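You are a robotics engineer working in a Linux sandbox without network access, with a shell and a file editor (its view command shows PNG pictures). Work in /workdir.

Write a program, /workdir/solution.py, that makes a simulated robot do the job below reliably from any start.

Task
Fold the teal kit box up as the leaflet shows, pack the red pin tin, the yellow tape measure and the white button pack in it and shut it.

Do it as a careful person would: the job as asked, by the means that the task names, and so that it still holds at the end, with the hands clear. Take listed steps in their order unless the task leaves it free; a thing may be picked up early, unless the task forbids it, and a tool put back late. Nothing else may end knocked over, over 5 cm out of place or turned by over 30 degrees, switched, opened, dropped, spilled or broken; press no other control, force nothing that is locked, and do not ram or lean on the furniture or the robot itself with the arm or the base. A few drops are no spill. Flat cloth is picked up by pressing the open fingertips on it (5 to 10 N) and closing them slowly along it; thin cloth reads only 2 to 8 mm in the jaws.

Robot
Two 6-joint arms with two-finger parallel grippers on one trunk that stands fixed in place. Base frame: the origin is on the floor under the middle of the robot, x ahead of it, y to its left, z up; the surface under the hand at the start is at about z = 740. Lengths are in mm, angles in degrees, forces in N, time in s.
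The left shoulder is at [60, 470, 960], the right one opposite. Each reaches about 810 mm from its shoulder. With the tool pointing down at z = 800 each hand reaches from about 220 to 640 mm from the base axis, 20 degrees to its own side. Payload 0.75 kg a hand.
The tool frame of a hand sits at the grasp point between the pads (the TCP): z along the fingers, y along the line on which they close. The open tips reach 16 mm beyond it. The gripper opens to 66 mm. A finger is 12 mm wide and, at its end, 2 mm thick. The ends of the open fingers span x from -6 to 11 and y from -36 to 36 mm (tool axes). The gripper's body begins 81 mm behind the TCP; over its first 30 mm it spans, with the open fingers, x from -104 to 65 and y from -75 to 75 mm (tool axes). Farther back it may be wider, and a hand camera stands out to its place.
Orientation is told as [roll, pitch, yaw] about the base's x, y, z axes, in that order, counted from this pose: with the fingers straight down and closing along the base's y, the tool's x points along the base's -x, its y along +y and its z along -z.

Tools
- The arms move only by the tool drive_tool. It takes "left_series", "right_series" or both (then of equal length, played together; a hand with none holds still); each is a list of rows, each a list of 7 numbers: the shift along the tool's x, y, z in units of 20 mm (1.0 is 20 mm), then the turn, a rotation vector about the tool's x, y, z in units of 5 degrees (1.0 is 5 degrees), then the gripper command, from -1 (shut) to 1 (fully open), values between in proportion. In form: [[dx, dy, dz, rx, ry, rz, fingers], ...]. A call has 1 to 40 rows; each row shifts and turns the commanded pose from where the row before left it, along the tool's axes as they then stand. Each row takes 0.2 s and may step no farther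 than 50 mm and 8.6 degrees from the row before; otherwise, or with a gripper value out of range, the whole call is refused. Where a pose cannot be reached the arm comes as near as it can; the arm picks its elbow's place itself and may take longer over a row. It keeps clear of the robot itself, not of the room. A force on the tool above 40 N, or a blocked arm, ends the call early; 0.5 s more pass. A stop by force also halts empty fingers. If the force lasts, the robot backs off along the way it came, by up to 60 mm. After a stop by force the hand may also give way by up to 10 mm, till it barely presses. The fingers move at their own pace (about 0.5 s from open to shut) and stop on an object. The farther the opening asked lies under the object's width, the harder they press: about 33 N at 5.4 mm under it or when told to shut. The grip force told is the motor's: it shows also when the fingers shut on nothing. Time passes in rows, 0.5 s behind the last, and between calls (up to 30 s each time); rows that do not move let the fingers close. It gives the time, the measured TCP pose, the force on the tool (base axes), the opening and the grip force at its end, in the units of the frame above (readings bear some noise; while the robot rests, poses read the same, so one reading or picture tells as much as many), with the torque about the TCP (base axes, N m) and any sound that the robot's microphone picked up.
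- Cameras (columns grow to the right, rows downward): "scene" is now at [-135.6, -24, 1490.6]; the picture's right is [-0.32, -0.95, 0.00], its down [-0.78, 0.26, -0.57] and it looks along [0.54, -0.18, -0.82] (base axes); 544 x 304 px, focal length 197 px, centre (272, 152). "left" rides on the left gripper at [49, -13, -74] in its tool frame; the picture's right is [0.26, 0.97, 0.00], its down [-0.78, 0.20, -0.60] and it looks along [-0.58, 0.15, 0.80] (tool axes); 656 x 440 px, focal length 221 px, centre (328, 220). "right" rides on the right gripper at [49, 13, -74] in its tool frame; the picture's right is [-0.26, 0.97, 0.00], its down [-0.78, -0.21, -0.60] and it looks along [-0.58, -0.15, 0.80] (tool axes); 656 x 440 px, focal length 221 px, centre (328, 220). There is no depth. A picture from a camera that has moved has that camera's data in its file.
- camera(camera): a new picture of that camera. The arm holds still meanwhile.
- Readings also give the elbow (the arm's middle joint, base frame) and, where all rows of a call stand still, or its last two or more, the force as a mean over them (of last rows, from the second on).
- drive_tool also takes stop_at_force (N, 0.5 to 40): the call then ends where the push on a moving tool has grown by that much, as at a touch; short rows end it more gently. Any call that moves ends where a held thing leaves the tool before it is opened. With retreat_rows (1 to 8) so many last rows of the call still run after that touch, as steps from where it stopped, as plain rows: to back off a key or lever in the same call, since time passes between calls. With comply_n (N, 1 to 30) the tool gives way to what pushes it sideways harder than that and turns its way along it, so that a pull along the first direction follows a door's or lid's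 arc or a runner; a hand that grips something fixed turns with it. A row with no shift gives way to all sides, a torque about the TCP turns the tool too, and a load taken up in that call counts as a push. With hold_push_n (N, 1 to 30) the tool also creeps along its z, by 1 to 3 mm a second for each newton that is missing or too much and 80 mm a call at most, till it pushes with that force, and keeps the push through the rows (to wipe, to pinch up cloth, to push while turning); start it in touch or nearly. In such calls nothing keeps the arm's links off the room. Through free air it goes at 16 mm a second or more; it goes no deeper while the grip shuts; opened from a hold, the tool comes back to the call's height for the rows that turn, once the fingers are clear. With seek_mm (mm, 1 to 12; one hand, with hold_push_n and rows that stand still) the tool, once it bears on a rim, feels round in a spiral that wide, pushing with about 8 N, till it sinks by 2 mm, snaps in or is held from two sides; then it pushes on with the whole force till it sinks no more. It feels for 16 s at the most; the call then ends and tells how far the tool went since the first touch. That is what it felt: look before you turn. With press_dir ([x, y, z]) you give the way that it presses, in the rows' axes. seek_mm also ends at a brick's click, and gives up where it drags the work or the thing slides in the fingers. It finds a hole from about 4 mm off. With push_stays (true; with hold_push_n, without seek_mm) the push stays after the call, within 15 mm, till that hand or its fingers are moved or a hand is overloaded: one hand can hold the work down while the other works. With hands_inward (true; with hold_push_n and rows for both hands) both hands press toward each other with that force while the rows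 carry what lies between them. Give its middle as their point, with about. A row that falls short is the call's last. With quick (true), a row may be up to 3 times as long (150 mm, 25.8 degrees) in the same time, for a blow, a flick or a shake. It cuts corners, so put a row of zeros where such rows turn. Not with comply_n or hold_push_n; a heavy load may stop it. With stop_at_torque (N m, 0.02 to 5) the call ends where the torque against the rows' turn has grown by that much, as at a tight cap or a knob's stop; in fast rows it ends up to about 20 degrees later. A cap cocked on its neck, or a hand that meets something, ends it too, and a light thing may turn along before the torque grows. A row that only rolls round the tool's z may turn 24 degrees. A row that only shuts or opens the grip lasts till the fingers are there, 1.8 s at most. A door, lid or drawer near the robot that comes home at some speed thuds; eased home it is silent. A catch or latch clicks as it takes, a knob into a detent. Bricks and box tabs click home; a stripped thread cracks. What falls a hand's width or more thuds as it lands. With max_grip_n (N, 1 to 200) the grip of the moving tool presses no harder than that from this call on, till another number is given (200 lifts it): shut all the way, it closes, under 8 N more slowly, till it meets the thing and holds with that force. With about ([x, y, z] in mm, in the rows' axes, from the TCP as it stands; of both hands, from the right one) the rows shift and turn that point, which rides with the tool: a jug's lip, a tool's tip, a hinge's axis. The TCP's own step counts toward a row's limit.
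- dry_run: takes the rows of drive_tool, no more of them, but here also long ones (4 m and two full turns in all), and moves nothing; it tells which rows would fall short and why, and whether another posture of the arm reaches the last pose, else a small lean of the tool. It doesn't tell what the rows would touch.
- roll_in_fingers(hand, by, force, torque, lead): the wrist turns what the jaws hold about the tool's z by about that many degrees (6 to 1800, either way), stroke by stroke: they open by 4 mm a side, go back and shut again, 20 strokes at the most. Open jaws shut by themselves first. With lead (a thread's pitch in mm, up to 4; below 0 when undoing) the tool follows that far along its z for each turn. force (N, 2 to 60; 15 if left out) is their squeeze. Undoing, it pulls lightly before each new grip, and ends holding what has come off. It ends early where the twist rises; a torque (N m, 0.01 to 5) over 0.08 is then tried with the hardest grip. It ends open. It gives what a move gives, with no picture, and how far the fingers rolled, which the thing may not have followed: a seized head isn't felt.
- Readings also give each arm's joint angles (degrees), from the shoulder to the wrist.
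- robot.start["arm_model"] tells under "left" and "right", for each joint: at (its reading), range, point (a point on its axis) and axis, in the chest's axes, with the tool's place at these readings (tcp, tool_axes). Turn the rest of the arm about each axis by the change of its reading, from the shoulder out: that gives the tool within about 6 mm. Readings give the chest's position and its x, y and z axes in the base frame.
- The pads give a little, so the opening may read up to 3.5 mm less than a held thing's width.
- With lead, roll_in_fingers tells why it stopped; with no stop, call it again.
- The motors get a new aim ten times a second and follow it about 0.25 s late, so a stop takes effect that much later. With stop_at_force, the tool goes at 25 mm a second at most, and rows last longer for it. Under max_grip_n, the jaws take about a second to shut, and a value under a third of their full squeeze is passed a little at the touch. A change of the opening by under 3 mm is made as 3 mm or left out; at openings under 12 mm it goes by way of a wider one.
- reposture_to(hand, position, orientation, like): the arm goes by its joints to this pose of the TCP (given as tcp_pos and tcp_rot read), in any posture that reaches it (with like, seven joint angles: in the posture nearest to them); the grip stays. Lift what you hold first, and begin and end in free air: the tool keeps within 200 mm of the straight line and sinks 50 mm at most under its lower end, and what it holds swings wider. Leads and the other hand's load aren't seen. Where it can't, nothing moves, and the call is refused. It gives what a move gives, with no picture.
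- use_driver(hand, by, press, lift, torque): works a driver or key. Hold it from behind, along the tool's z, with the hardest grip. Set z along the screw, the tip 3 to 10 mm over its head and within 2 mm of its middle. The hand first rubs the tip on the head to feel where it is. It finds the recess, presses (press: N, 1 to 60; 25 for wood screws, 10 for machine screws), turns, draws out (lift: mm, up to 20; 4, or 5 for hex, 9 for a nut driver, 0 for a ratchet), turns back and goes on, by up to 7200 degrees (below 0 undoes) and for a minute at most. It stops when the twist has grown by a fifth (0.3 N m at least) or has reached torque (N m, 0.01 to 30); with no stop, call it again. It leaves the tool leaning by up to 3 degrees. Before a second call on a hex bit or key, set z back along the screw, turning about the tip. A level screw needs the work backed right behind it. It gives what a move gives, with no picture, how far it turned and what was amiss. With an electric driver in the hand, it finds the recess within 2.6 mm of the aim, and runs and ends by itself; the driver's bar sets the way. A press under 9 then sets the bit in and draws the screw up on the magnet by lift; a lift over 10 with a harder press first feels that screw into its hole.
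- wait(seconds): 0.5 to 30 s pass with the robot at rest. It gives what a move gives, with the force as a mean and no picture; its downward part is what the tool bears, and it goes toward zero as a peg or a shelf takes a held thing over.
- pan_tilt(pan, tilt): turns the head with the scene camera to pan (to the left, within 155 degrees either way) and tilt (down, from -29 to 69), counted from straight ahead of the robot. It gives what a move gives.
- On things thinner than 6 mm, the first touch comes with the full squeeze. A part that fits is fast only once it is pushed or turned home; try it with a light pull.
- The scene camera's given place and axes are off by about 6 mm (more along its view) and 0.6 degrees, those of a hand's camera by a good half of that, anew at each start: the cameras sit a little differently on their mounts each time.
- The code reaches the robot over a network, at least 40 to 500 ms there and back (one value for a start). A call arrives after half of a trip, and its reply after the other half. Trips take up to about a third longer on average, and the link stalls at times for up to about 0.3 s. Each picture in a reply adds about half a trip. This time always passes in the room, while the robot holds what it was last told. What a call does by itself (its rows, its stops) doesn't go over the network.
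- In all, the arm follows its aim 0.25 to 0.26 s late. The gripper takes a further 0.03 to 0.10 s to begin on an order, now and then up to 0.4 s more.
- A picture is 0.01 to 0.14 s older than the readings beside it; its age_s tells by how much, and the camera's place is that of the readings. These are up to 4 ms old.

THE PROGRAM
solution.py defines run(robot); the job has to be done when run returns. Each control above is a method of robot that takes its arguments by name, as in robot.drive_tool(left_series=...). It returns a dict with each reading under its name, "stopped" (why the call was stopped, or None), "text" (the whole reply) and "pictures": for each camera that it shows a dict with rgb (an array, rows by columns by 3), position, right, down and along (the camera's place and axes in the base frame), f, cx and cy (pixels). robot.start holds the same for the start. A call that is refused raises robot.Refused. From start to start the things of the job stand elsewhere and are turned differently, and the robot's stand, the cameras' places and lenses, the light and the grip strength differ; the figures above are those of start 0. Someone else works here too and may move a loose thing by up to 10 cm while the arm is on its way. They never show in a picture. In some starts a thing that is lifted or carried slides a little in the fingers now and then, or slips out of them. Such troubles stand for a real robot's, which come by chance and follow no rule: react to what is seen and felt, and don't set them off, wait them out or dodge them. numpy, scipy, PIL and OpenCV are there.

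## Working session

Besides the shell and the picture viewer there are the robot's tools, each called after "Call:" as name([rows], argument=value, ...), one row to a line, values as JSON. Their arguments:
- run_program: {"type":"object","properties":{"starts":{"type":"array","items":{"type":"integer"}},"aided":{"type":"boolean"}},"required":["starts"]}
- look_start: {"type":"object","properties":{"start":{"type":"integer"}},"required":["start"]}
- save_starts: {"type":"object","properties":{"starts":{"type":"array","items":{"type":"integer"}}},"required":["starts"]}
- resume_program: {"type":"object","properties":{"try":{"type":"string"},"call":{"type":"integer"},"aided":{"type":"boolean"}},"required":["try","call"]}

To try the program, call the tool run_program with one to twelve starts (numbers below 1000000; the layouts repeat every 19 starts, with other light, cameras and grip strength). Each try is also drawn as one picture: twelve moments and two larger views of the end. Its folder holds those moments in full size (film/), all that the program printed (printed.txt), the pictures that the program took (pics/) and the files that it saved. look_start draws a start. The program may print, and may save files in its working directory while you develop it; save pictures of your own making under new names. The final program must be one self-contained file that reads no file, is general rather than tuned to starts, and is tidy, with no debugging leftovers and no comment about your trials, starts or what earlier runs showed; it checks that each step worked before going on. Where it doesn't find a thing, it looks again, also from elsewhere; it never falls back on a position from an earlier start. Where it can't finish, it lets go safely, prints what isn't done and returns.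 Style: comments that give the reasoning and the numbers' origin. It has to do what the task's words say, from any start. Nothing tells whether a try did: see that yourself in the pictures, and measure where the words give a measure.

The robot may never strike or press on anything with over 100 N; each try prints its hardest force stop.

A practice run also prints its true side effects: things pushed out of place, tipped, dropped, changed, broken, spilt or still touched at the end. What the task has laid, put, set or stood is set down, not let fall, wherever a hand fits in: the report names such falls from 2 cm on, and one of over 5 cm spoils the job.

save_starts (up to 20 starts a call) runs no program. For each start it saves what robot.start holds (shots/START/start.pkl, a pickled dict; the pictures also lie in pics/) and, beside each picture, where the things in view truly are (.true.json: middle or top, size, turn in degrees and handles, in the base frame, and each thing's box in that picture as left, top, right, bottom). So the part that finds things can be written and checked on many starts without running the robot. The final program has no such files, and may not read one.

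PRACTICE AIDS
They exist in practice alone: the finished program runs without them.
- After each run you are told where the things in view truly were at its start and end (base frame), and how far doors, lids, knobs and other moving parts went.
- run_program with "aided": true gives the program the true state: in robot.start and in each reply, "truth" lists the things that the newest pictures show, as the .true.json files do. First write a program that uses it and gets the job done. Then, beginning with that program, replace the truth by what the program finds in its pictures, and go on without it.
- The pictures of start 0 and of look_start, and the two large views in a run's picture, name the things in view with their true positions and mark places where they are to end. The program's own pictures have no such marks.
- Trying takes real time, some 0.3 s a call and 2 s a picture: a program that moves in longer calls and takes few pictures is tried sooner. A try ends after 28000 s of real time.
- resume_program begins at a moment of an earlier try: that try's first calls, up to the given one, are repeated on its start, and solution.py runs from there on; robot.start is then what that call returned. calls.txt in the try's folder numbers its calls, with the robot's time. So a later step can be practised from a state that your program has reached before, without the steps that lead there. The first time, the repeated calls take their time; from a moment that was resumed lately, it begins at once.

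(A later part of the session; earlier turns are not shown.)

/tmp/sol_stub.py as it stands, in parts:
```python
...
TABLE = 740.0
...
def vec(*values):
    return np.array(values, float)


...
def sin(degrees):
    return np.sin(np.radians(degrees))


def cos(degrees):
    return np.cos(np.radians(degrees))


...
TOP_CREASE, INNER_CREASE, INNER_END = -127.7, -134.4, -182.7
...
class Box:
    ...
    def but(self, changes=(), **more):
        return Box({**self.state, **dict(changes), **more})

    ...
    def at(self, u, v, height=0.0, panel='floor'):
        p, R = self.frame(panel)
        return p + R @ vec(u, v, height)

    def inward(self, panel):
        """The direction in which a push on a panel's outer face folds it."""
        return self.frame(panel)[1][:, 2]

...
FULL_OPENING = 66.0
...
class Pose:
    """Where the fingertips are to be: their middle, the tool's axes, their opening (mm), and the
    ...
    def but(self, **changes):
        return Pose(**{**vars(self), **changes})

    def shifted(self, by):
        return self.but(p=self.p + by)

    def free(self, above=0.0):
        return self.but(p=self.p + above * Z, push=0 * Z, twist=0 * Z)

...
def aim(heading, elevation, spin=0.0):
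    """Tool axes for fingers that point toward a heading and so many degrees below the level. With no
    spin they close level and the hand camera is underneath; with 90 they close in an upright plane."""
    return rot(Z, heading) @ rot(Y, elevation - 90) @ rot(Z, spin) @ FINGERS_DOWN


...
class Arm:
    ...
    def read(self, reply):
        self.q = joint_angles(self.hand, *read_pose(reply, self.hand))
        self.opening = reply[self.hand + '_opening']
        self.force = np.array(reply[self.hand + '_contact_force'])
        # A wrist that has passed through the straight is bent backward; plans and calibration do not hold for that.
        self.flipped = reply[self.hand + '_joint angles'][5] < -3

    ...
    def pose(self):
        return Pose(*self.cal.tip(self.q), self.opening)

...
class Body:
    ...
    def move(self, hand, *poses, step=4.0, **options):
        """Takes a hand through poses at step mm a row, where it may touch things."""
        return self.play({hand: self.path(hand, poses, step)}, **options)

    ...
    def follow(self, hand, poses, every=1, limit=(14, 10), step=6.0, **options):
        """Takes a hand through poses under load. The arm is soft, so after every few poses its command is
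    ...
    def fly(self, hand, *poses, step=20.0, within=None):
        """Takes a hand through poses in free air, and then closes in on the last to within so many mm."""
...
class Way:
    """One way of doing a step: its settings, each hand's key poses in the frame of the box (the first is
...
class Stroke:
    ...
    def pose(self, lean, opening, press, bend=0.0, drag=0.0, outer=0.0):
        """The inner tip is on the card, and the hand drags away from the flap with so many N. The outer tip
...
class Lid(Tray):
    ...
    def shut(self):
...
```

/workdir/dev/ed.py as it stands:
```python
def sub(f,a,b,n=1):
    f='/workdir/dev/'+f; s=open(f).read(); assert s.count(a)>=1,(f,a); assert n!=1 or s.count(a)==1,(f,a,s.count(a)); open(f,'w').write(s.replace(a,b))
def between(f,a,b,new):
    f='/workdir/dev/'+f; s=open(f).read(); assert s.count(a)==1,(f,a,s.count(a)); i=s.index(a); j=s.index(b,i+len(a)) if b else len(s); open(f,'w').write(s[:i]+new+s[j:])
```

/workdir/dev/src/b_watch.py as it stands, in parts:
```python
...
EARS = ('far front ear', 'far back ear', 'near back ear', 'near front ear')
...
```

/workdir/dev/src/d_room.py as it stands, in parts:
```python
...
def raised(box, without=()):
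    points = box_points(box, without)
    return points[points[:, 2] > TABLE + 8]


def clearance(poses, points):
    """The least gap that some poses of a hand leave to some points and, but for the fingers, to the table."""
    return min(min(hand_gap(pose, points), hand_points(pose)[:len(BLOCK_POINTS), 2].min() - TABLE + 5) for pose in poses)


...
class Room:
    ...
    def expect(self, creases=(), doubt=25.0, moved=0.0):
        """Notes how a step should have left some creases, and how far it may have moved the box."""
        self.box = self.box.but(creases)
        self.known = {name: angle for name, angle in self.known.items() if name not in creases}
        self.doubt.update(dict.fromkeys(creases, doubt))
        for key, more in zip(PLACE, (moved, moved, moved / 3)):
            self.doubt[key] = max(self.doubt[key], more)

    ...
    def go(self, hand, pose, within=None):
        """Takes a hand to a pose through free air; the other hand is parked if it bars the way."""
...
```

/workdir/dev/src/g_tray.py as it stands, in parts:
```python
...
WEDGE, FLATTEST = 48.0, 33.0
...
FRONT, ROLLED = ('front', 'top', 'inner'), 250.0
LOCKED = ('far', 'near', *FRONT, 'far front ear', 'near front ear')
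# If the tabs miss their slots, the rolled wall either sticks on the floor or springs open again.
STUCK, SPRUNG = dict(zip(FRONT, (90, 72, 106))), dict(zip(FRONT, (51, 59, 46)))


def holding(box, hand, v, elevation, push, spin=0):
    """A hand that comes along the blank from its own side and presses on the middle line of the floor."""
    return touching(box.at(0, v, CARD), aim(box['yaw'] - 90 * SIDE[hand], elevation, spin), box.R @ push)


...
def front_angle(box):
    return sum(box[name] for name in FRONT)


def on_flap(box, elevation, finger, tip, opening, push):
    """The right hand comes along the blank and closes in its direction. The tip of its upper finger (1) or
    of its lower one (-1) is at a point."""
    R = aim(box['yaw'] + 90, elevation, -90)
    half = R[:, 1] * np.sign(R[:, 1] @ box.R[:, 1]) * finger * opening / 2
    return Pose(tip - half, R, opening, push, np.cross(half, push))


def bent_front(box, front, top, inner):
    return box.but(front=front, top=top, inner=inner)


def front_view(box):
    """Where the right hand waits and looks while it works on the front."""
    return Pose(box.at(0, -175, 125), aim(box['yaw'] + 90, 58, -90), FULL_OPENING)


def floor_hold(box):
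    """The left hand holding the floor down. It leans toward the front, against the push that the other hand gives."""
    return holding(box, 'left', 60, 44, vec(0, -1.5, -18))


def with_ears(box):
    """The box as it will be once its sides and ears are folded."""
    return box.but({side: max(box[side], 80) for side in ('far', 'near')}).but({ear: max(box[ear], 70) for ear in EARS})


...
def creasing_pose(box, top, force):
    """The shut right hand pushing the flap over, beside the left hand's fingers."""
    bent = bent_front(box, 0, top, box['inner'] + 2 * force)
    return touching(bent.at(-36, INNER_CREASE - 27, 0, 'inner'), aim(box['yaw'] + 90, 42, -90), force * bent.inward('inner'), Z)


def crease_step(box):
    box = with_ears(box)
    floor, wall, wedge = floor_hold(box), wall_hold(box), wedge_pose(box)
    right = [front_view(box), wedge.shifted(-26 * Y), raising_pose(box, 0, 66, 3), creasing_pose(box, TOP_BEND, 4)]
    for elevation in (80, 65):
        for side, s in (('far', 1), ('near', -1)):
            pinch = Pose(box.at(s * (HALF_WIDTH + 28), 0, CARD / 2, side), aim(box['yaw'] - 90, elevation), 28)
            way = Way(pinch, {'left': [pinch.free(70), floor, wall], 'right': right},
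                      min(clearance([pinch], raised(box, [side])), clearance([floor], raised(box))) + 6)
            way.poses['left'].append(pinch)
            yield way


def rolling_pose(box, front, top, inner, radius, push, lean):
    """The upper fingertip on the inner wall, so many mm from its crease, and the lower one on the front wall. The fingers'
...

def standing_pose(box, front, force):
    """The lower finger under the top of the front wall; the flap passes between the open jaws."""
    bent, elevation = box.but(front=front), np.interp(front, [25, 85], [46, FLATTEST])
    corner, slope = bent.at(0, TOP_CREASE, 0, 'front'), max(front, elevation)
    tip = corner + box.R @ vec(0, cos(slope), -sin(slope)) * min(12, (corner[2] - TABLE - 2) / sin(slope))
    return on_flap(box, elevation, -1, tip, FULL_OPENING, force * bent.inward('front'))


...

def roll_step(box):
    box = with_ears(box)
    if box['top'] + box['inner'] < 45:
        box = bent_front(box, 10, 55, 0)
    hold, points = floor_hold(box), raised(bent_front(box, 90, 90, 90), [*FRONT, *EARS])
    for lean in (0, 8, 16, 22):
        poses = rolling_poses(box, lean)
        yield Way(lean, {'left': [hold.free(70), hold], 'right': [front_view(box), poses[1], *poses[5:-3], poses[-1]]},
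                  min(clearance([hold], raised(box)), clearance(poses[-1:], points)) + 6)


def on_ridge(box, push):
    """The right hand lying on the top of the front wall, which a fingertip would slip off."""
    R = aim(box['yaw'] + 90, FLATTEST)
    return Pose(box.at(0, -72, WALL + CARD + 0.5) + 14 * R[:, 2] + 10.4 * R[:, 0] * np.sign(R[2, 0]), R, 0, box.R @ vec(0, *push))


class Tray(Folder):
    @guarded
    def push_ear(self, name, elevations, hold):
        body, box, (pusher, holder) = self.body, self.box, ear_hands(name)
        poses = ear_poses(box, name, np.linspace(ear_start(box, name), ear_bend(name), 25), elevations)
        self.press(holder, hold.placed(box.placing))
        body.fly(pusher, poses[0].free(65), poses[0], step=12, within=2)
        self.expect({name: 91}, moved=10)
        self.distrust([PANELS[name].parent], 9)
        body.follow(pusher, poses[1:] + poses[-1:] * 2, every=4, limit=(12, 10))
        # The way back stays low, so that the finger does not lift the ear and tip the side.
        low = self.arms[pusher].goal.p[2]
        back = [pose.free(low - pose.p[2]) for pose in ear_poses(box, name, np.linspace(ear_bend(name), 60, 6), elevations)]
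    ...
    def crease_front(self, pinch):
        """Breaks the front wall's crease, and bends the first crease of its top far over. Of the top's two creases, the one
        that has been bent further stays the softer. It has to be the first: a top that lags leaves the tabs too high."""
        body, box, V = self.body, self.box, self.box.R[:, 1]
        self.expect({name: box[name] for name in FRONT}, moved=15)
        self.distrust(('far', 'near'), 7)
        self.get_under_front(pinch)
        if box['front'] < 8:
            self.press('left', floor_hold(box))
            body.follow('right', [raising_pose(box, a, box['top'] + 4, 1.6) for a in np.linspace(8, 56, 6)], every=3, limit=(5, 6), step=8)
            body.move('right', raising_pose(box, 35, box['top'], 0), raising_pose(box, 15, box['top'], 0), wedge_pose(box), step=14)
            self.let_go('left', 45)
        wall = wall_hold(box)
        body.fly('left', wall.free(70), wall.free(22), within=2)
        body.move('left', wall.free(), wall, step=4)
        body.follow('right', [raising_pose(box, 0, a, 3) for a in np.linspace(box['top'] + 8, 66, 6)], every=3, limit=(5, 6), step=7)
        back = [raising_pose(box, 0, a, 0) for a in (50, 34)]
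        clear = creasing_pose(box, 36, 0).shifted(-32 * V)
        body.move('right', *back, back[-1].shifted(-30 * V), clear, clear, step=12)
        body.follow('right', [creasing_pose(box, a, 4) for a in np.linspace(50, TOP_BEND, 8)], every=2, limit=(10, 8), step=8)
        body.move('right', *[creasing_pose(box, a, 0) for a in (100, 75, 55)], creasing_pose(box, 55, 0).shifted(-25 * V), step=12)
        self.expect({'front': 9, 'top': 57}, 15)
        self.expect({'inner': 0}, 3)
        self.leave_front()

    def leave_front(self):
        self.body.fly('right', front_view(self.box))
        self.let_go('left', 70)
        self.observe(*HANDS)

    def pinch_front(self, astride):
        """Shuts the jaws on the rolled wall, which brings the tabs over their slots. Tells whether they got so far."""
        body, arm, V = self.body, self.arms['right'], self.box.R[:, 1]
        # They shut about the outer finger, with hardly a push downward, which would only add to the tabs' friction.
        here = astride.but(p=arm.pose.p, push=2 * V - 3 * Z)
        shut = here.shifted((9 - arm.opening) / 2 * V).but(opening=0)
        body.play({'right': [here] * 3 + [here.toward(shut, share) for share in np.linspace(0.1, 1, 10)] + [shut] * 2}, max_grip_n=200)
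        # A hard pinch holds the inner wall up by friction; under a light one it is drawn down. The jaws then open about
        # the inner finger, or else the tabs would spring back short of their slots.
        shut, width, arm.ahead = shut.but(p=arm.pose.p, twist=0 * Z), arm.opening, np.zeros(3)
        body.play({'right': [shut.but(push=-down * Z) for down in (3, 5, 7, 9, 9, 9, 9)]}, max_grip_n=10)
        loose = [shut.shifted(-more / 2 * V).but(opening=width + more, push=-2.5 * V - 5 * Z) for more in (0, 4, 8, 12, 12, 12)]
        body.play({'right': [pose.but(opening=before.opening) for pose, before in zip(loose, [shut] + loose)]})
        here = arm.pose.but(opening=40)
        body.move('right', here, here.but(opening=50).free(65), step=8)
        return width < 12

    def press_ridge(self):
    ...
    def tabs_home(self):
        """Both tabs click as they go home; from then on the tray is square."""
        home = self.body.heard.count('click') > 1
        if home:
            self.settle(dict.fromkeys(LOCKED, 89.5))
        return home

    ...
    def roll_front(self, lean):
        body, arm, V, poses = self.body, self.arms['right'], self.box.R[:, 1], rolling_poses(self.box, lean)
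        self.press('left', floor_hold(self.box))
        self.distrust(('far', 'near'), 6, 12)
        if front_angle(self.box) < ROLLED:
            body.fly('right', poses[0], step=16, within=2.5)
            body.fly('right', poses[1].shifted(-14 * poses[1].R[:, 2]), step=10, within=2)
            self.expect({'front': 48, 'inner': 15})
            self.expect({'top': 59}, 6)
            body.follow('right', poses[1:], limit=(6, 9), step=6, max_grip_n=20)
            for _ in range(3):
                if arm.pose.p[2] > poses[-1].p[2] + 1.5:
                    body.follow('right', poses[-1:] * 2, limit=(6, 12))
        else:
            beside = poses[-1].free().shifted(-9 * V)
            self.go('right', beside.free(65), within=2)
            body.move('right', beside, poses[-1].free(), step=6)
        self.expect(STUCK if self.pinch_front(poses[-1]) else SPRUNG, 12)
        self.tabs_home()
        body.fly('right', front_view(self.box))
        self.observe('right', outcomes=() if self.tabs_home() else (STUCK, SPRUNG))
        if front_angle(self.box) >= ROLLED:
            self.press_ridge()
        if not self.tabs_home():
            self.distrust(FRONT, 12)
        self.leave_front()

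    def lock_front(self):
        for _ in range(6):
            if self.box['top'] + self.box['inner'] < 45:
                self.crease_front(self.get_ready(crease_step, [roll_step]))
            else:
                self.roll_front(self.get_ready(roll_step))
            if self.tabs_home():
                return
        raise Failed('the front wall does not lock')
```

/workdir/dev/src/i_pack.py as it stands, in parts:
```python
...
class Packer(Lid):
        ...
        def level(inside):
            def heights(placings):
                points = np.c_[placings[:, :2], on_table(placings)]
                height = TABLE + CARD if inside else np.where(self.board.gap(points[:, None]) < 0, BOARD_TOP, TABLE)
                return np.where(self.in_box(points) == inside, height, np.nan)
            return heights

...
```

```bash
cd /workdir/dev; cp -r src old/src_ctx18a; cat > /tmp/e1.py <<'EOF'
exec(open('/workdir/dev/ed.py').read())
f = 'src/g_tray.py'
sub(f, '''# If the tabs miss their slots, the rolled wall either sticks on the floor or springs open again.
STUCK, SPRUNG = dict(zip(FRONT, (90, 72, 106))), dict(zip(FRONT, (51, 59, 46)))
''', '''# Where the three creases come to rest: once they are broken; once the wall has stood; and if the tabs miss their slots,
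# when the rolled wall either springs open again or sticks on the floor.
CREASED, STOOD, SPRUNG, STUCK = (dict(zip(FRONT, angles)) for angles in ((9, 57, 1), (42, 56, 6), (51, 59, 46), (90, 72, 106)))
''')
sub(f, '''def crease_step(box):
''', '''def under_rim(box):
    """The shut right hand with its tip under the rim of the flap, as low as that may rest once its crease is broken."""
    rim = bent_front(box, 0, 24, 0).at(-36, INNER_END, 0, 'inner')
    return Pose(rim + 6 * box.R[:, 1] - 13 * Z, aim(box['yaw'] + 90, 50, -90), 0)


def crease_step(box):
''')
between(f, 'def standing_pose(', 'def roll_step(', '''def standing_pose(box, front, under):
    """The lower finger under the top of the front wall; the flap passes between the open jaws. Its rim gets past the
    upper fingertip at 74 degrees, but only if the lower one then lies less than 12 mm under the wall's top."""
    bent, elevation = box.but(front=front), np.interp(front, [25, 85], [46, FLATTEST])
    corner, slope = bent.at(0, TOP_CREASE, 0, 'front'), max(front, elevation)
    depth = min(np.interp(front, [45, 66], [12, under]), (corner[2] - TABLE - 1) / sin(slope))
    return on_flap(box, elevation, -1, corner + box.R @ vec(0, cos(slope), -sin(slope)) * depth, FULL_OPENING, 2.6 * bent.inward('front'))


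def standing_poses(box, under=6):
    """The hand comes down beside the wall's top and slips in well below it, since a fingertip that met the top would
    only bend the flap. A wall that has stood rests at 42 degrees, though it may seem steeper."""
    poses = [standing_pose(box, front, under) for front in np.linspace(min(0.85 * box['front'], 36), 88, 5)]
    beside = poses[0].free().shifted(-12 * box.R[:, 1])
    return [beside.shifted(-68 * beside.R[:, 2]), beside, poses[0].free(), *poses[1:]]


def rolling_poses(box, lean):
    """The jaws roll the top and the inner wall over the ears. The front wall has to stand first: an inner wall that
    came down on the ears before would drag them inward and then jam on them. For the same reason the flap is let up
    once, after it has pushed the ears level. In the end the upper tip is at the wall's very rim, since the tabs rub
    hard on the floor before they reach their slots."""
    return [rolling_pose(box, front, top, inner, radius, (2, -down), lean) for front, top, inner, radius, down in (
        (87, 58, 2, 27, 0.3), (88, 70, 3, 31, 1), (89, 82, 4, 34, 2), (90, 90, 7, 36, 4), (88, 68, 3, 35, 0), (89, 84, 5, 37, 2),
        (90, 90, 16, 38, 6), (90, 86, 36, 39, 6), (90, 86, 52, 40, 5), (90, 88, 62, 43, 6), (90, 90, 65, 46, 7))]


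''')
between(f, 'def roll_step(', 'def on_ridge(', '''def roll_step(box):
    box = with_ears(box)
    if box['top'] + box['inner'] < 45:
        box = box.but(CREASED)
    hold, points, standing = floor_hold(box), raised(bent_front(box, 90, 90, 90), [*FRONT, *EARS]), standing_poses(box)
    for lean in (0, 8, 16, 22):
        poses = rolling_poses(box, lean)
        yield Way(lean, {'left': [hold.free(70), hold], 'right': [front_view(box), standing[1], standing[-1], *poses[:-3], poses[-1]]},
                  min(clearance([hold], raised(box)), clearance(poses[-1:], points)) + 6)


''')
sub(f, '''class Tray(Folder):
''', '''class Tray(Folder):
    # How far under the front wall's top (mm) the lower fingertip is to lie; less, once the flap's rim has been caught.
    under = 6.0

''')
sub(f, '''        clear = creasing_pose(box, 36, 0).shifted(-32 * V)
        body.move('right', *back, back[-1].shifted(-30 * V), clear, clear, step=12)
''', '''        clear = under_rim(box).shifted(-25 * V)
        body.move('right', *back, back[-1].shifted(-36 * V), clear, clear, step=12)
        body.move('right', clear, under_rim(box), step=8)
''')
sub(f, '''        self.expect({'front': 9, 'top': 57}, 15)
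        self.expect({'inner': 0}, 3)
''', '''        self.expect(CREASED, 15)
        self.expect({'inner': 1}, 3)
''')
sub(f, '''    def pinch_front(self, astride):
        """Shuts the jaws on the rolled wall, which brings the tabs over their slots. Tells whether they got so far."""
''', '''    def stand_front(self, holding):
        """Stands the front wall up, and takes it and its flap between the fingertips. Tells whether that worked."""
        body, poses = self.body, standing_poses(self.box, self.under)
        body.fly('right', poses[0], step=16, within=2.5)
        body.fly('right', poses[1].free(8), step=10, within=2)
        self.expect({'front': STOOD['front']}, 9)
        body.follow('right', [*poses[1:], holding], limit=(6, 9), step=6, max_grip_n=20)
        if self.arms['right'].opening < holding.opening + 8:
            return True
        # The jaws have not closed: the flap stands edge on between them.
        self.under = max(self.under - 3, 0)
        body.move('right', *[pose.free() for pose in standing_poses(self.box)[::-1]], step=10)
        return False

    def pinch_front(self, astride):
        """Shuts the jaws on the rolled wall, which brings the tabs over their slots. Gives the width to which they shut."""
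''')
sub(f, "        return width < 12\n", "        return width\n")
between(f, '''        if front_angle(self.box) < ROLLED:
            body.fly('right', poses[0], step=16''', '''        self.tabs_home()
        body.fly('right', front_view(self.box))''', '''        if front_angle(self.box) >= ROLLED:
            beside = poses[-1].free().shifted(-9 * V)
            self.go('right', beside.free(65), within=2)
            body.move('right', beside, poses[-1].free(), step=6)
        elif self.stand_front(poses[0]):
            self.expect({'front': 46, 'inner': 15})
            self.expect({'top': 59}, 6)
            body.follow('right', poses[1:], limit=(6, 9), step=6)
            for _ in range(3):
                if arm.pose.p[2] > poses[-1].p[2] + 1.5:
                    body.follow('right', poses[-1:] * 2, limit=(6, 12))
        else:
            self.leave_front()
            return
        width = self.pinch_front(poses[-1])
        self.expect(STUCK if width < 12 else SPRUNG if width < 35 else STOOD, 12)
''')
sub(f, "(STUCK, SPRUNG))", "(CREASED, STOOD, SPRUNG, STUCK))")
EOF
python3 /tmp/e1.py; sed -n '/def roll_front/,$p' src/g_tray.py; cat src/d_room.py src/b_watch.py
```

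```text
    def roll_front(self, lean):
        body, arm, V, poses = self.body, self.arms['right'], self.box.R[:, 1], rolling_poses(self.box, lean)
        self.press('left', floor_hold(self.box))
        self.distrust(('far', 'near'), 6, 12)
        if front_angle(self.box) >= ROLLED:
            beside = poses[-1].free().shifted(-9 * V)
            self.go('right', beside.free(65), within=2)
            body.move('right', beside, poses[-1].free(), step=6)
        elif self.stand_front(poses[0]):
            self.expect({'front': 46, 'inner': 15})
            self.expect({'top': 59}, 6)
            body.follow('right', poses[1:], limit=(6, 9), step=6)
            for _ in range(3):
                if arm.pose.p[2] > poses[-1].p[2] + 1.5:
                    body.follow('right', poses[-1:] * 2, limit=(6, 12))
        else:
            self.leave_front()
            return
        width = self.pinch_front(poses[-1])
        self.expect(STUCK if width < 12 else SPRUNG if width < 35 else STOOD, 12)
        self.tabs_home()
        body.fly('right', front_view(self.box))
        self.observe('right', outcomes=() if self.tabs_home() else (CREASED, STOOD, SPRUNG, STUCK))
        if front_angle(self.box) >= ROLLED:
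            self.press_ridge()
        if not self.tabs_home():
            self.distrust(FRONT, 12)
        self.leave_front()

    def lock_front(self):
        for _ in range(6):
            if self.box['top'] + self.box['inner'] < 45:
                self.crease_front(self.get_ready(crease_step, [roll_step]))
            else:
                self.roll_front(self.get_ready(roll_step))
            if self.tabs_home():
                return
        raise Failed('the front wall does not lock')


# ---------------------------------------------------------------------------------------------
# Keeping clear. The hand is a few blocks in the tool frame, as (x, |y|, distance behind the tips).
# ---------------------------------------------------------------------------------------------
HAND_BLOCKS = np.array([[[-30, -1, 97], [31, 75, 141]],      # the rail of the fingers
                        [[28, -1, 81], [61, 34, 108]],       # the hand camera
                        [[-108, -1, 111], [-28, 23, 158]],   # the housing opposite to it
                        [[-36, -1, 141], [32, 34, 240]]],    # the wrist
                       float)
BLOCK_POINTS = np.array([(x, y, -back) for low, high in HAND_BLOCKS for x in (low[0], high[0])
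                         for y in (-high[1], high[1]) for back in (low[2], high[2])])
# The robot keeps its arms off its own deck, which lies short of this x and under this z. In that it takes a hand
# as about these balls (middle and radius), and a forearm as 130 mm thick; dry runs bear this out to 4 mm.
DECK = vec(178, 833)
HAND_BALLS = np.array([(-4, 32, -10, 7), (-4, -32, -10, 7), (7.5, 46.5, -65, 12), (7.5, -46.5, -65, 12), (-6, 52, -104, 23),
                       (-6, -52, -104, 23), (-68, 0, -103, 42), (49, 9, -103, 7), (49, -9, -103, 7), (3.5, 0, -170, 40)])
# A margin (mm) that is good enough; more counts for nothing.
AMPLE = 12.0


def block_gap(points, low, high):
    """The least distance of some points from a block; below 0 if one is inside."""
    beyond = np.maximum(low - points, points - high)
    return (length(np.maximum(beyond, 0)) + np.minimum(beyond.max(-1), 0)).min(-1, initial=np.inf)


def deck_gap(points, radius):
    beyond = points[..., ::2] - DECK
    return (length(np.maximum(beyond, 0)) + np.minimum(beyond.max(-1), 0) - radius).min(-1)


def hand_gap(pose, points):
    """How far the nearest of some points is from a hand. A finger is a wedge 51 mm long."""
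    local = (points - pose.p) @ pose.R * [1, 1, -1]
    local[:, 1] = np.abs(local[:, 1])
    k = np.clip(local[:, 2:], 0, 51)
    finger = (vec(-4.7, pose.opening / 2, 0) + k * [-0.37, 0.1, 0],
              vec(4.7, pose.opening / 2 + 2.3, 97) + k * [0.41, 0.42, 0])
    return min(block_gap(local, low, high) for low, high in (finger, *HAND_BLOCKS))


def hand_points(pose):
    """The corners of a hand's blocks, and then points on the backs of its fingers."""
    fingers = [(x, s * (pose.opening / 2 + 2.3 + 0.42 * k), -k) for s in (1, -1)
               for x, k in ((-24, 51), (26, 51), (0, 24), (0, 0))]
    return pose.p[..., None, :] + np.vstack([BLOCK_POINTS, fingers]) @ np.swapaxes(pose.R, -1, -2)


def hands_gap(a, b):
    """The margin between two hands; the robot itself keeps them some 15 mm apart."""
    def outline(pose):
        corners = hand_points(pose)
        blocks = corners[:len(BLOCK_POINTS)].reshape(-1, 8, 1, 3)
        return np.vstack([corners, ((blocks + blocks.transpose(0, 2, 1, 3)) / 2).reshape(-1, 3)])
    return min(hand_gap(a, outline(b)), hand_gap(b, outline(a))) - 18


def box_points(box, without=()):
    """Points along the edges of the box's panels."""
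    frames = [(box.frame(name), EDGES[name][0]) for name in PANELS if name not in without]
    return np.vstack([p + points @ R.T for (p, R), points in frames])


def raised(box, without=()):
    points = box_points(box, without)
    return points[points[:, 2] > TABLE + 8]


def clearance(poses, points):
    """The least gap that some poses of a hand leave to some points and, but for the fingers, to the table."""
    return min(min(hand_gap(pose, points), hand_points(pose)[:len(BLOCK_POINTS), 2].min() - TABLE + 5) for pose in poses)


def touching(point, R, push, toward=-Z):
    """The pose in which the shut fingertips bear on a point, with the corner that lies toward a direction."""
    return Pose(point - R[:, 0] * np.clip(8 * toward @ R[:, 0], -1, 1) * 4.7, R, 0, push)


def facing(hand, point):
    """The heading from a hand's shoulder to a point."""
    return angle_of(*(point - shoulder(hand))[1::-1])


def other(hand):
    return HANDS[hand == 'left']


def guarded(step):
    """A step that is stopped is broken off. Its caller sees from the box how far it got."""
    def run(self, *settings):
        try:
            step(self, *settings)
        except Stopped:
            self.back_off()
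    return run


class Room:
    """The robot among the things on the table: what it knows of them, what leaves room, and how a hand gets somewhere."""
    PARK = {'left': Pose((330, 520, 1000), aim(-30, 80), FULL_OPENING),
            'right': Pose((330, -330, 980), aim(50, 75), FULL_OPENING)}
    # How far the box's values may stray between two looks, if nothing is done to them (mm, degrees). An ear is
    # often hidden or seen edge on, so no one look is trusted with it.
    DRIFT = {**dict.fromkeys(CREASES, 1.2), **dict.fromkeys(EARS, 11.0), 'x': 6.0, 'y': 6.0, 'yaw': 2.5}

    def __init__(self, body):
        self.body, self.arms = body, body.arms
        self.box = self.leaflet = self.board = None
        self.doubt, self.sure = dict(self.DRIFT), True
        # The creases whose angles are known better than a picture shows them: untouched, finished or locked.
        self.known = dict.fromkeys(CREASES, 0.0)

    def sight(self, name):
        view = self.body.look(name)
        camera = self.body.camera(view)
        self.leaflet.blank_out(view, camera)
        # The blank may lie partly behind the deck, whose edge is not to be taken for its own.
        deck = np.array([(x, y, DECK[1]) for x in (-60, DECK[0] + 6) for y in (-620, 620)])
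        cv2.fillConvexPoly(view.kind, shape_in(view, camera, deck), UNSEEN)
        return view, camera

    def expect(self, creases=(), doubt=25.0, moved=0.0):
        """Notes how a step should have left some creases, and how far it may have moved the box."""
        self.box = self.box.but(creases)
        self.known = {name: angle for name, angle in self.known.items() if name not in creases}
        self.doubt.update(dict.fromkeys(creases, doubt))
        for key, more in zip(PLACE, (moved, moved, moved / 3)):
            self.doubt[key] = max(self.doubt[key], more)

    def distrust(self, names, doubt, moved=0.0):
        """Notes that some creases may have been bent a little in passing."""
        self.doubt.update({name: max(self.doubt[name], doubt) for name in names})
        self.expect(moved=moved)

    def settle(self, creases):
        self.known.update(creases)
        self.box = self.box.but(creases)

    def observe(self, *hands, outcomes=()):
        """Looks at the box with some hands and with the scene camera."""
        for hand in hands:
            self.arms[hand].correct(0 * Z)
        sights = [self.sight(name) for name in (*hands, 'scene')]
        self.box, doubt = self.box.but(self.known), {**self.doubt, **dict.fromkeys(self.known, 0.7)}
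        fit = follow_box(sights, self.box, doubt, outcomes)
        if fit.share < 0.55:
            # Someone may have moved the box by 10 cm, or a step has not gone as it should.
            loose = {key: value if key in self.known else max(value, 9) for key, value in doubt.items()}
            wide = follow_box(sights, self.box, loose, outcomes, 115)
            fit = wide if wide.count > 1.25 * fit.count else fit
        self.sure, self.body.looked = fit.share > 0.3 and fit.count > 25, True
        if self.sure:
            self.box, self.doubt = fit.box, {key: np.hypot(fit.errors[key], self.DRIFT[key] * (key not in self.known)) for key in doubt}
            for hand, error in zip(hands, fit.cameras):
                self.arms[hand].correct(np.clip(error[:3] + np.cross(np.radians(error[3:]), 150 * self.arms[hand].goal.R[:, 2]), -6, 6))

    def look_around(self):
        """Looks at the box from further off, from one place after another, till it is made out."""
        for beside, z in ((150, 910), (230, 960), (110, 980)):
            self.distrust(CREASES, 12, 15)
            for hand, s in SIDE.items():
                self.go(hand, Pose((np.clip(self.box['x'] - 20, 310, 380), self.box['y'] + 40 + (beside + 30) * s, z), aim(-90 * s, 90, 15 * s), FULL_OPENING))
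            self.observe(*HANDS)
            if self.sure:
                return
        raise Failed('the box cannot be made out')

    def own_margin(self, hand, pose):
        """The margin (mm) that a pose, or each of a stack, leaves to the joints' limits and the deck; and points of the forearm."""
        arm = self.arms[hand]
        q = arm.joints(pose)
        p, R, joints = chain(hand, q + arm.lag[:, 0] + arm.give(q, pose))
        elbow, wrist = joints[2][0][..., None, :], joints[3][0][..., None, :]
        forearm = wrist + (elbow - wrist) * np.linspace(0, 0.8, 6)[:, None]
        told, true = (deck_gap(tip[..., None, :] + HAND_BALLS[:, :3] @ np.swapaxes(axes, -1, -2), HAND_BALLS[:, 3])
                      for tip, axes in ((p + R @ TIP, R), (pose.p, pose.R)))
        # With its elbow folded, an arm is near its own pedestal as well. A hand that presses leads its command about more.
        deck = np.min([told, true + 4, deck_gap(forearm, 65)], axis=0) - 5 - np.clip(0.7 * (q[..., 2] - 135), 0, 20)
        deck = deck - arm.wary - 0.2 * length(pose.push)
        reach = length(UPPER_ARM) + FOREARM - length(wrist[..., 0, :] - shoulder(hand)) - 4
        # A joint's degree counts as 3 mm; 4 degrees stay in hand for sag and pressing.
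        return np.min([3 * (inside_range(q) - 4), deck, reach], axis=0), forearm

    def margin(self, hand, pose, fingers_clear=True):
        """The least margin that a pose, or each of a stack, leaves to the robot itself and to the furnishings."""
        (own, forearm), corners = self.own_margin(hand, pose), hand_points(pose)
        # Only the hand's corners are tested, so the leaflet is taken a little wider and higher than it is.
        return np.min([own, self.leaflet.gap(corners, 20), self.leaflet.gap(forearm) - 45,
                       self.board.gap(corners[..., :None if fingers_clear else len(BLOCK_POINTS), :])], axis=0)

    def lying_margin(self, box, placings):
        """The margin that the box itself leaves to the leaflet and the board, at each of some placings."""
        flat = box.placed(0 * Z)
        points = np.vstack([flat.at(*corner, 0, name) for name, panel in PANELS.items()
                            for corner in np.vstack([panel.outline, (panel.outline + np.roll(panel.outline, 1, 0)) / 2])])
        points = points[length(points[:, :2] / [88, 120]) > 1]
        points = points @ np.swapaxes(rot(Z, placings[..., 2]), -1, -2) + (placings * [1, 1, 0])[..., None, :]
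        return np.minimum(self.leaflet.gap(points, 5), self.board.gap(points) - 4)

    def route(self, hand, pose):
        """Poses that lead up, over and down to a pose, by the lowest way that is clear."""
        arm, points, neighbour = self.arms[hand], raised(self.box), self.arms[other(hand)].goal
        start, best = arm.goal.free(), None

        def margin(at):
            gap = hands_gap(at, neighbour) if length(at.p - neighbour.p) < 520 else np.inf
            return min(self.margin(hand, at), hand_gap(at, points), gap, hand_points(at)[:, 2].min() - TABLE)

        enough = min(15, margin(start), margin(pose)) - 2
        for height in (0, 820, 870, 930, 1010, 1080):
            ends = [end.shifted(max(height - end.p[2], 0) * Z) for end in (start, pose)]
            if height and not all(map(arm.reaches, ends)):
                continue
            over = arm.swing(*ends)
            worst = min(map(margin, over + [start.toward(ends[0], 0.5), pose.toward(ends[1], 0.5)]))
            if best is None or worst > best[0]:
                best = (worst, over + [pose])
            if worst >= enough:
                break
        return best[1] if best[0] > min(enough, 0) - 6 else None

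    def go(self, hand, pose, within=None):
        """Takes a hand to a pose through free air; the other hand is parked if it bars the way."""
        for way_out in (25 * Z, vec(30, 0, 20), vec(20, 40 * SIDE[hand], 30)):
            route = self.route(hand, pose)
            if route is None and pose is not self.PARK[hand]:
                self.park(other(hand))
                route = self.route(hand, pose)
            if route is None:
                raise Stopped(f'there is no clear way for the {hand} hand')
            try:
                return self.body.fly(hand, *route, step=32, within=within)
            except Stopped:
                self.body.move(hand, self.arms[hand].pose.but(opening=self.arms[hand].goal.opening).shifted(way_out), step=8)
        raise Stopped(f'the {hand} hand was stopped on its way')

    def park(self, hand):
        if length(self.arms[hand].goal.p - self.PARK[hand].p) > 5:
            self.go(hand, self.PARK[hand])

    def press(self, hand, pose):
        """Comes down on a pose from above and takes up its push."""
        self.go(hand, pose.free(10), within=2)
        self.body.move(hand, pose.free(), pose, step=4)

    def let_go(self, hand, rise=25.0):
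        """Takes the push off where the hand stands, so that the springy arm does not drag the box."""
        arm = self.arms[hand]
        here = arm.pose.but(opening=arm.goal.opening)
        arm.ahead, lifted = np.zeros(3), here.free(min(rise, 12))
        path = self.body.path(hand, [here.but(push=arm.goal.push / 2), here, lifted], 6)
        self.body.play({hand: path + [here.free(z) for z in np.arange(rise, 12, -15)[::-1]]})

    def withdraw(self):
        """Lets go with both hands, and draws them back along their fingers and up."""
        for hand, arm in self.arms.items():
            if arm.pose.p[2] < TABLE + 200:
                arm.ahead, here = np.zeros(3), arm.pose.but(opening=arm.goal.opening)
                loose = here.but(opening=min(arm.opening + 10, FULL_OPENING))
                drawn = loose.shifted(-15 * loose.R[:, 2])
                for poses, step in (([here, loose, drawn], 5), ([drawn.free(max(TABLE + 95 - drawn.p[2], 20))], 12)):
                    with suppress(Stopped):
                        self.body.release(hand, *poses, step=step)

    def back_off(self):
        self.withdraw()
        for hand, arm in self.arms.items():
            if arm.flipped:
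                with suppress(Stopped):
                    self.body.move(hand, arm.goal.free(max(TABLE + 220 - arm.goal.p[2], 0)), step=20)
                self.body.reposture(hand, self.PARK[hand])
        # The hands' cameras may see little from here, so what was in doubt stays so till the next look.
        doubted = [name for name in CREASES if self.doubt[name] > 10]
        self.distrust(doubted, 25, 15)
        self.observe(*HANDS)
        self.distrust(doubted, 20, 10)
        self.body.looked = False


# ---------------------------------------------------------------------------------------------
# Following the box. After each step its place and creases are searched for about what the step
# should have left, and then fitted. A sight is a view with the camera that took it.
# ---------------------------------------------------------------------------------------------
# What speaks for an edge: rows by what shows just inside it, columns by what shows just outside.
EVIDENCE = np.zeros((6, 6), np.float32)
EVIDENCE[ROOM], EVIDENCE[TEAL], EVIDENCE[DARK, ROOM] = -1, (0.2, 0.4, 1, 0, 1, 0.2), 0.5
# How far the edges move (mm) for each degree of a crease, or each unit of the placing.
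LEVERS = {**dict.fromkeys(CREASES, 0.9), 'x': 1, 'y': 1, 'yaw': 2.6, 'front': 1.5, 'back': 3.0, 'lid': 2.6}
# In the order of folding; with the far ones in, there is more room for the near ones.
EARS = ('far front ear', 'far back ear', 'near back ear', 'near front ear')
# The angles at which a crease can be at rest.
RESTS = {**dict.fromkeys(CREASES, (-4, 98)), **dict.fromkeys(EARS, (-45, 125)), 'inner': (-10, 120), 'lid': (-20, 98)}
# Creases that are searched together, since either moves the same edges.
SEARCHES = [('far',), ('near',), *zip(EARS), ('front', 'top'), ('top', 'inner'), ('back', 'lid'), ('far wing',), ('near wing',), ('tuck',)]
# A fitted box, its values' standard errors, the cameras' errors, and the share and count of its edge points that were borne out.
Fit = namedtuple('Fit', 'box errors cameras share count')


def shape_in(view, camera, corners):
    """The convex outline of some points in a picture, as far as they lie in front of the camera."""
    depth = view.depth(camera, corners) - 15
    a, b = np.nonzero((depth[:, None] > 0) & (depth < 0))
    cuts = corners[a] + (corners[b] - corners[a]) * (depth[a] / (depth[a] - depth[b]))[:, None]
    pixels = np.round(view.project(camera, np.vstack([corners[depth > 0], cuts]))).astype(np.int32)
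    return cv2.convexHull(pixels) if len(pixels) else np.zeros((1, 1, 2), np.int32)


class Clues:
    """What a picture shows of some panels: the teal and the rims that the box's other, known panels do not explain."""

    def __init__(self, view, camera, box, known):
        self.view, self.camera = view, camera
        faces, rims = np.zeros((2, view.height, view.width), np.uint8)
        for name in known:
            p, R = box.frame(name)
            corners = np.array([(*corner, height) for corner in PANELS[name].outline for height in (0, CARD)])
            shape = shape_in(view, camera, p + corners @ R.T)
            cv2.polylines(cv2.fillConvexPoly(faces, shape, 1), [shape], True, 1, 3)
            cv2.polylines(rims, [shape], True, int(R[2, 2] < 0.9), 9 if view.name in HANDS else 3)
        self.kind = np.where(faces & (view.kind == TEAL), np.uint8(KNOWN), view.kind)
        self.rim = np.minimum(cv2.dilate(view.rim, np.ones((3, 3))) / 12, 1) * (1 - rims)

    def shown(self, image, local):
        return self.view.nearest(image, local[..., :2] * (self.view.f / np.maximum(local[..., 2:], 1e-3)) + np.float32(self.view.centre))

    def agreement(self, boxes, name, blur):
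        """How well a panel of each of a stack of boxes agrees with the picture, where it may be off by blur mm.
        One panel may hide another, so only bare room inside a panel counts against it."""
        (p, R), every = boxes.frame(name), int(np.clip(blur / 1.5, 2, 4))
        middle, out, cut = (part[::every] for part in EDGES[name])
        origin = np.float32((p - self.camera[0]) @ self.camera[1])[..., None, :]
        axes = np.float32(np.swapaxes(R, -1, -2) @ self.camera[1])
        middle, out, normal = origin + np.float32(middle) @ axes, np.float32(out) @ axes, axes[..., 2:, :]
        face = middle - normal * np.sign(np.sum(origin * normal, -1, keepdims=True)) * CARD / 2
        step = out * np.maximum(middle[..., 2:] * 1.5 / self.view.f, np.float32(blur))
        score = EVIDENCE.take(self.shown(self.kind, face - step) * len(EVIDENCE) + self.shown(self.kind, face + step))
        if blur < 5:
            score += self.shown(self.rim, middle) * (cut & (np.sum(middle * out, -1) < 0))
        return score.sum(-1) * every / 2


def search(sights, box, doubt, keys, names, known=(), least=0.0):
    """Searches some of the box's values on a coarse grid and then on a fine one, by the look of some panels.
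    The less a value is in doubt, the more it takes to change it."""
    clues = [Clues(view, camera, box, known) for view, camera in sights]
    levers, found = np.array([LEVERS[key] for key in keys]), box
    spans = np.maximum(np.minimum([3.5 * doubt[key] for key in keys], 100) * levers, least)
    # The grid's step (mm) is as fine as some hundred trials allow.
    step = max(2.5, (np.prod(2 * spans) / (600 + 50 * least)) ** (1 / len(keys)))
    while True:
        grid = np.meshgrid(*[found[key] + np.arange(-n, n + 1) * step / lever for key, n, lever in zip(keys, np.ceil(spans / step), levers)])
        trials = found.but({key: np.clip(values.ravel(), *RESTS.get(key, (-np.inf, np.inf))) for key, values in zip(keys, grid)})
        score = sum(clue.agreement(trials, name, max(2.5, 0.8 * step)) for clue in clues for name in names)
        score = score - sum(((trials[key] - box[key]) / max(doubt[key], least / lever)) ** 2 for key, lever in zip(keys, levers))
        found = found.but({key: trials[key][score.argmax()] for key in keys})
        if step < 3:
            return found
        spans, step = np.full(len(keys), step), max(2.5, step / 3)


def fit_box(sights, box, doubt):
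    """Fits the box, and a small error of each camera, to the edges."""
    keys = [*PLACE, *CREASES]
    # What the calibration leaves: about 2.5 mm and 0.4 degrees for a hand's camera; the scene camera does not move.
    spread = np.concatenate([[doubt[key] for key in keys]] + [np.repeat((2.5, 0.4) if view.name in HANDS else (1, 0.07), 3) for view, _ in sights])

    def unpack(x):
        errors = x[len(keys):].reshape(-1, 6)
        return [moved(camera, error) for (_, camera), error in zip(sights, errors)], box.but({key: box[key] + d for key, d in zip(keys, x)})

    def misses(x):
        cameras, placed = unpack(x)
        return np.concatenate([m.misses(camera, placed) for m, camera in zip(matches, cameras)])

    x = np.zeros(len(spread))
    for reach in (8, 5, 3):
        cameras, placed = unpack(x)
        matches = [Matches(view, camera, placed, reach if view.name in HANDS else reach / 2) for (view, _), camera in zip(sights, cameras)]
        by_box, by_camera = zip(*[m.slopes(camera, placed) for m, camera in zip(matches, cameras)])
        x, errors = robust_fit(misses, spread, x, reach / 3, np.hstack([np.vstack(by_box), block_diag(*by_camera)]))
    good = np.sum(np.abs(misses(x)) < 1.2)
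    fitted = unpack(x)[1]
    return Fit(fitted.but({name: np.clip(fitted[name], *RESTS[name]) for name in CREASES}), dict(zip(keys, errors)), x[len(keys):].reshape(-1, 6), good / max(sum(m.due for m in matches), 1), good)


def fit_creases(sights, box, doubt, loose):
    """Searches the creases one after another, from the floor outward, and then fits them all."""
    for keys in SEARCHES:
        moving = hanging_on(keys[0])
        if max(doubt[key] for key in keys) > 2:
            # Panels on a loose crease that is searched later would mislead.
            later = {part for name in hanging_on(keys[-1])[1:] if doubt[name] > 10 and name != 'inner' for part in hanging_on(name)}
            box = search(sights, box, doubt, keys, [name for name in moving if name not in later],
                         [name for name in PANELS if name not in loose and name not in moving])
            loose = loose - (set(moving) - later)
    return fit_box(sights, box, doubt)


def follow_box(sights, box, doubt, outcomes=(), wide=0.0):
    """Finds the box near where it should be, or within wide mm of that. The outcomes are other angles that its creases may well have."""
    loose = {part for name in CREASES if doubt[name] > 10 for part in hanging_on(name)}
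    found = search(sights, box, doubt, PLACE, [name for name in PANELS if name not in loose], least=wide)
    # Upright walls show little of their colour and can mislead the search, so the box may as well have stayed where it was.
    starts = [found, box] if length((found.placing - box.placing) * [1, 1, LEVERS['yaw']]) > 7 and not wide else [found]
    fits = [fit_creases(sights, start, doubt, loose) for start in starts]
    # Most often a step leaves the creases just as it should, which a search among half hidden panels may miss.
    narrow = {**doubt, **{name: min(doubt[name], 4) for name in CREASES}}
    for creases in ({}, *outcomes) if loose else ():
        fits += [fit_box(sights, start.but(creases), narrow) for start in starts]
    # An edge point that is due and does not show counts against a fit, but less than one that shows counts for it.
    return max(fits, key=lambda fit: fit.count * (1.4 - 0.4 / max(fit.share, 0.01)))
```

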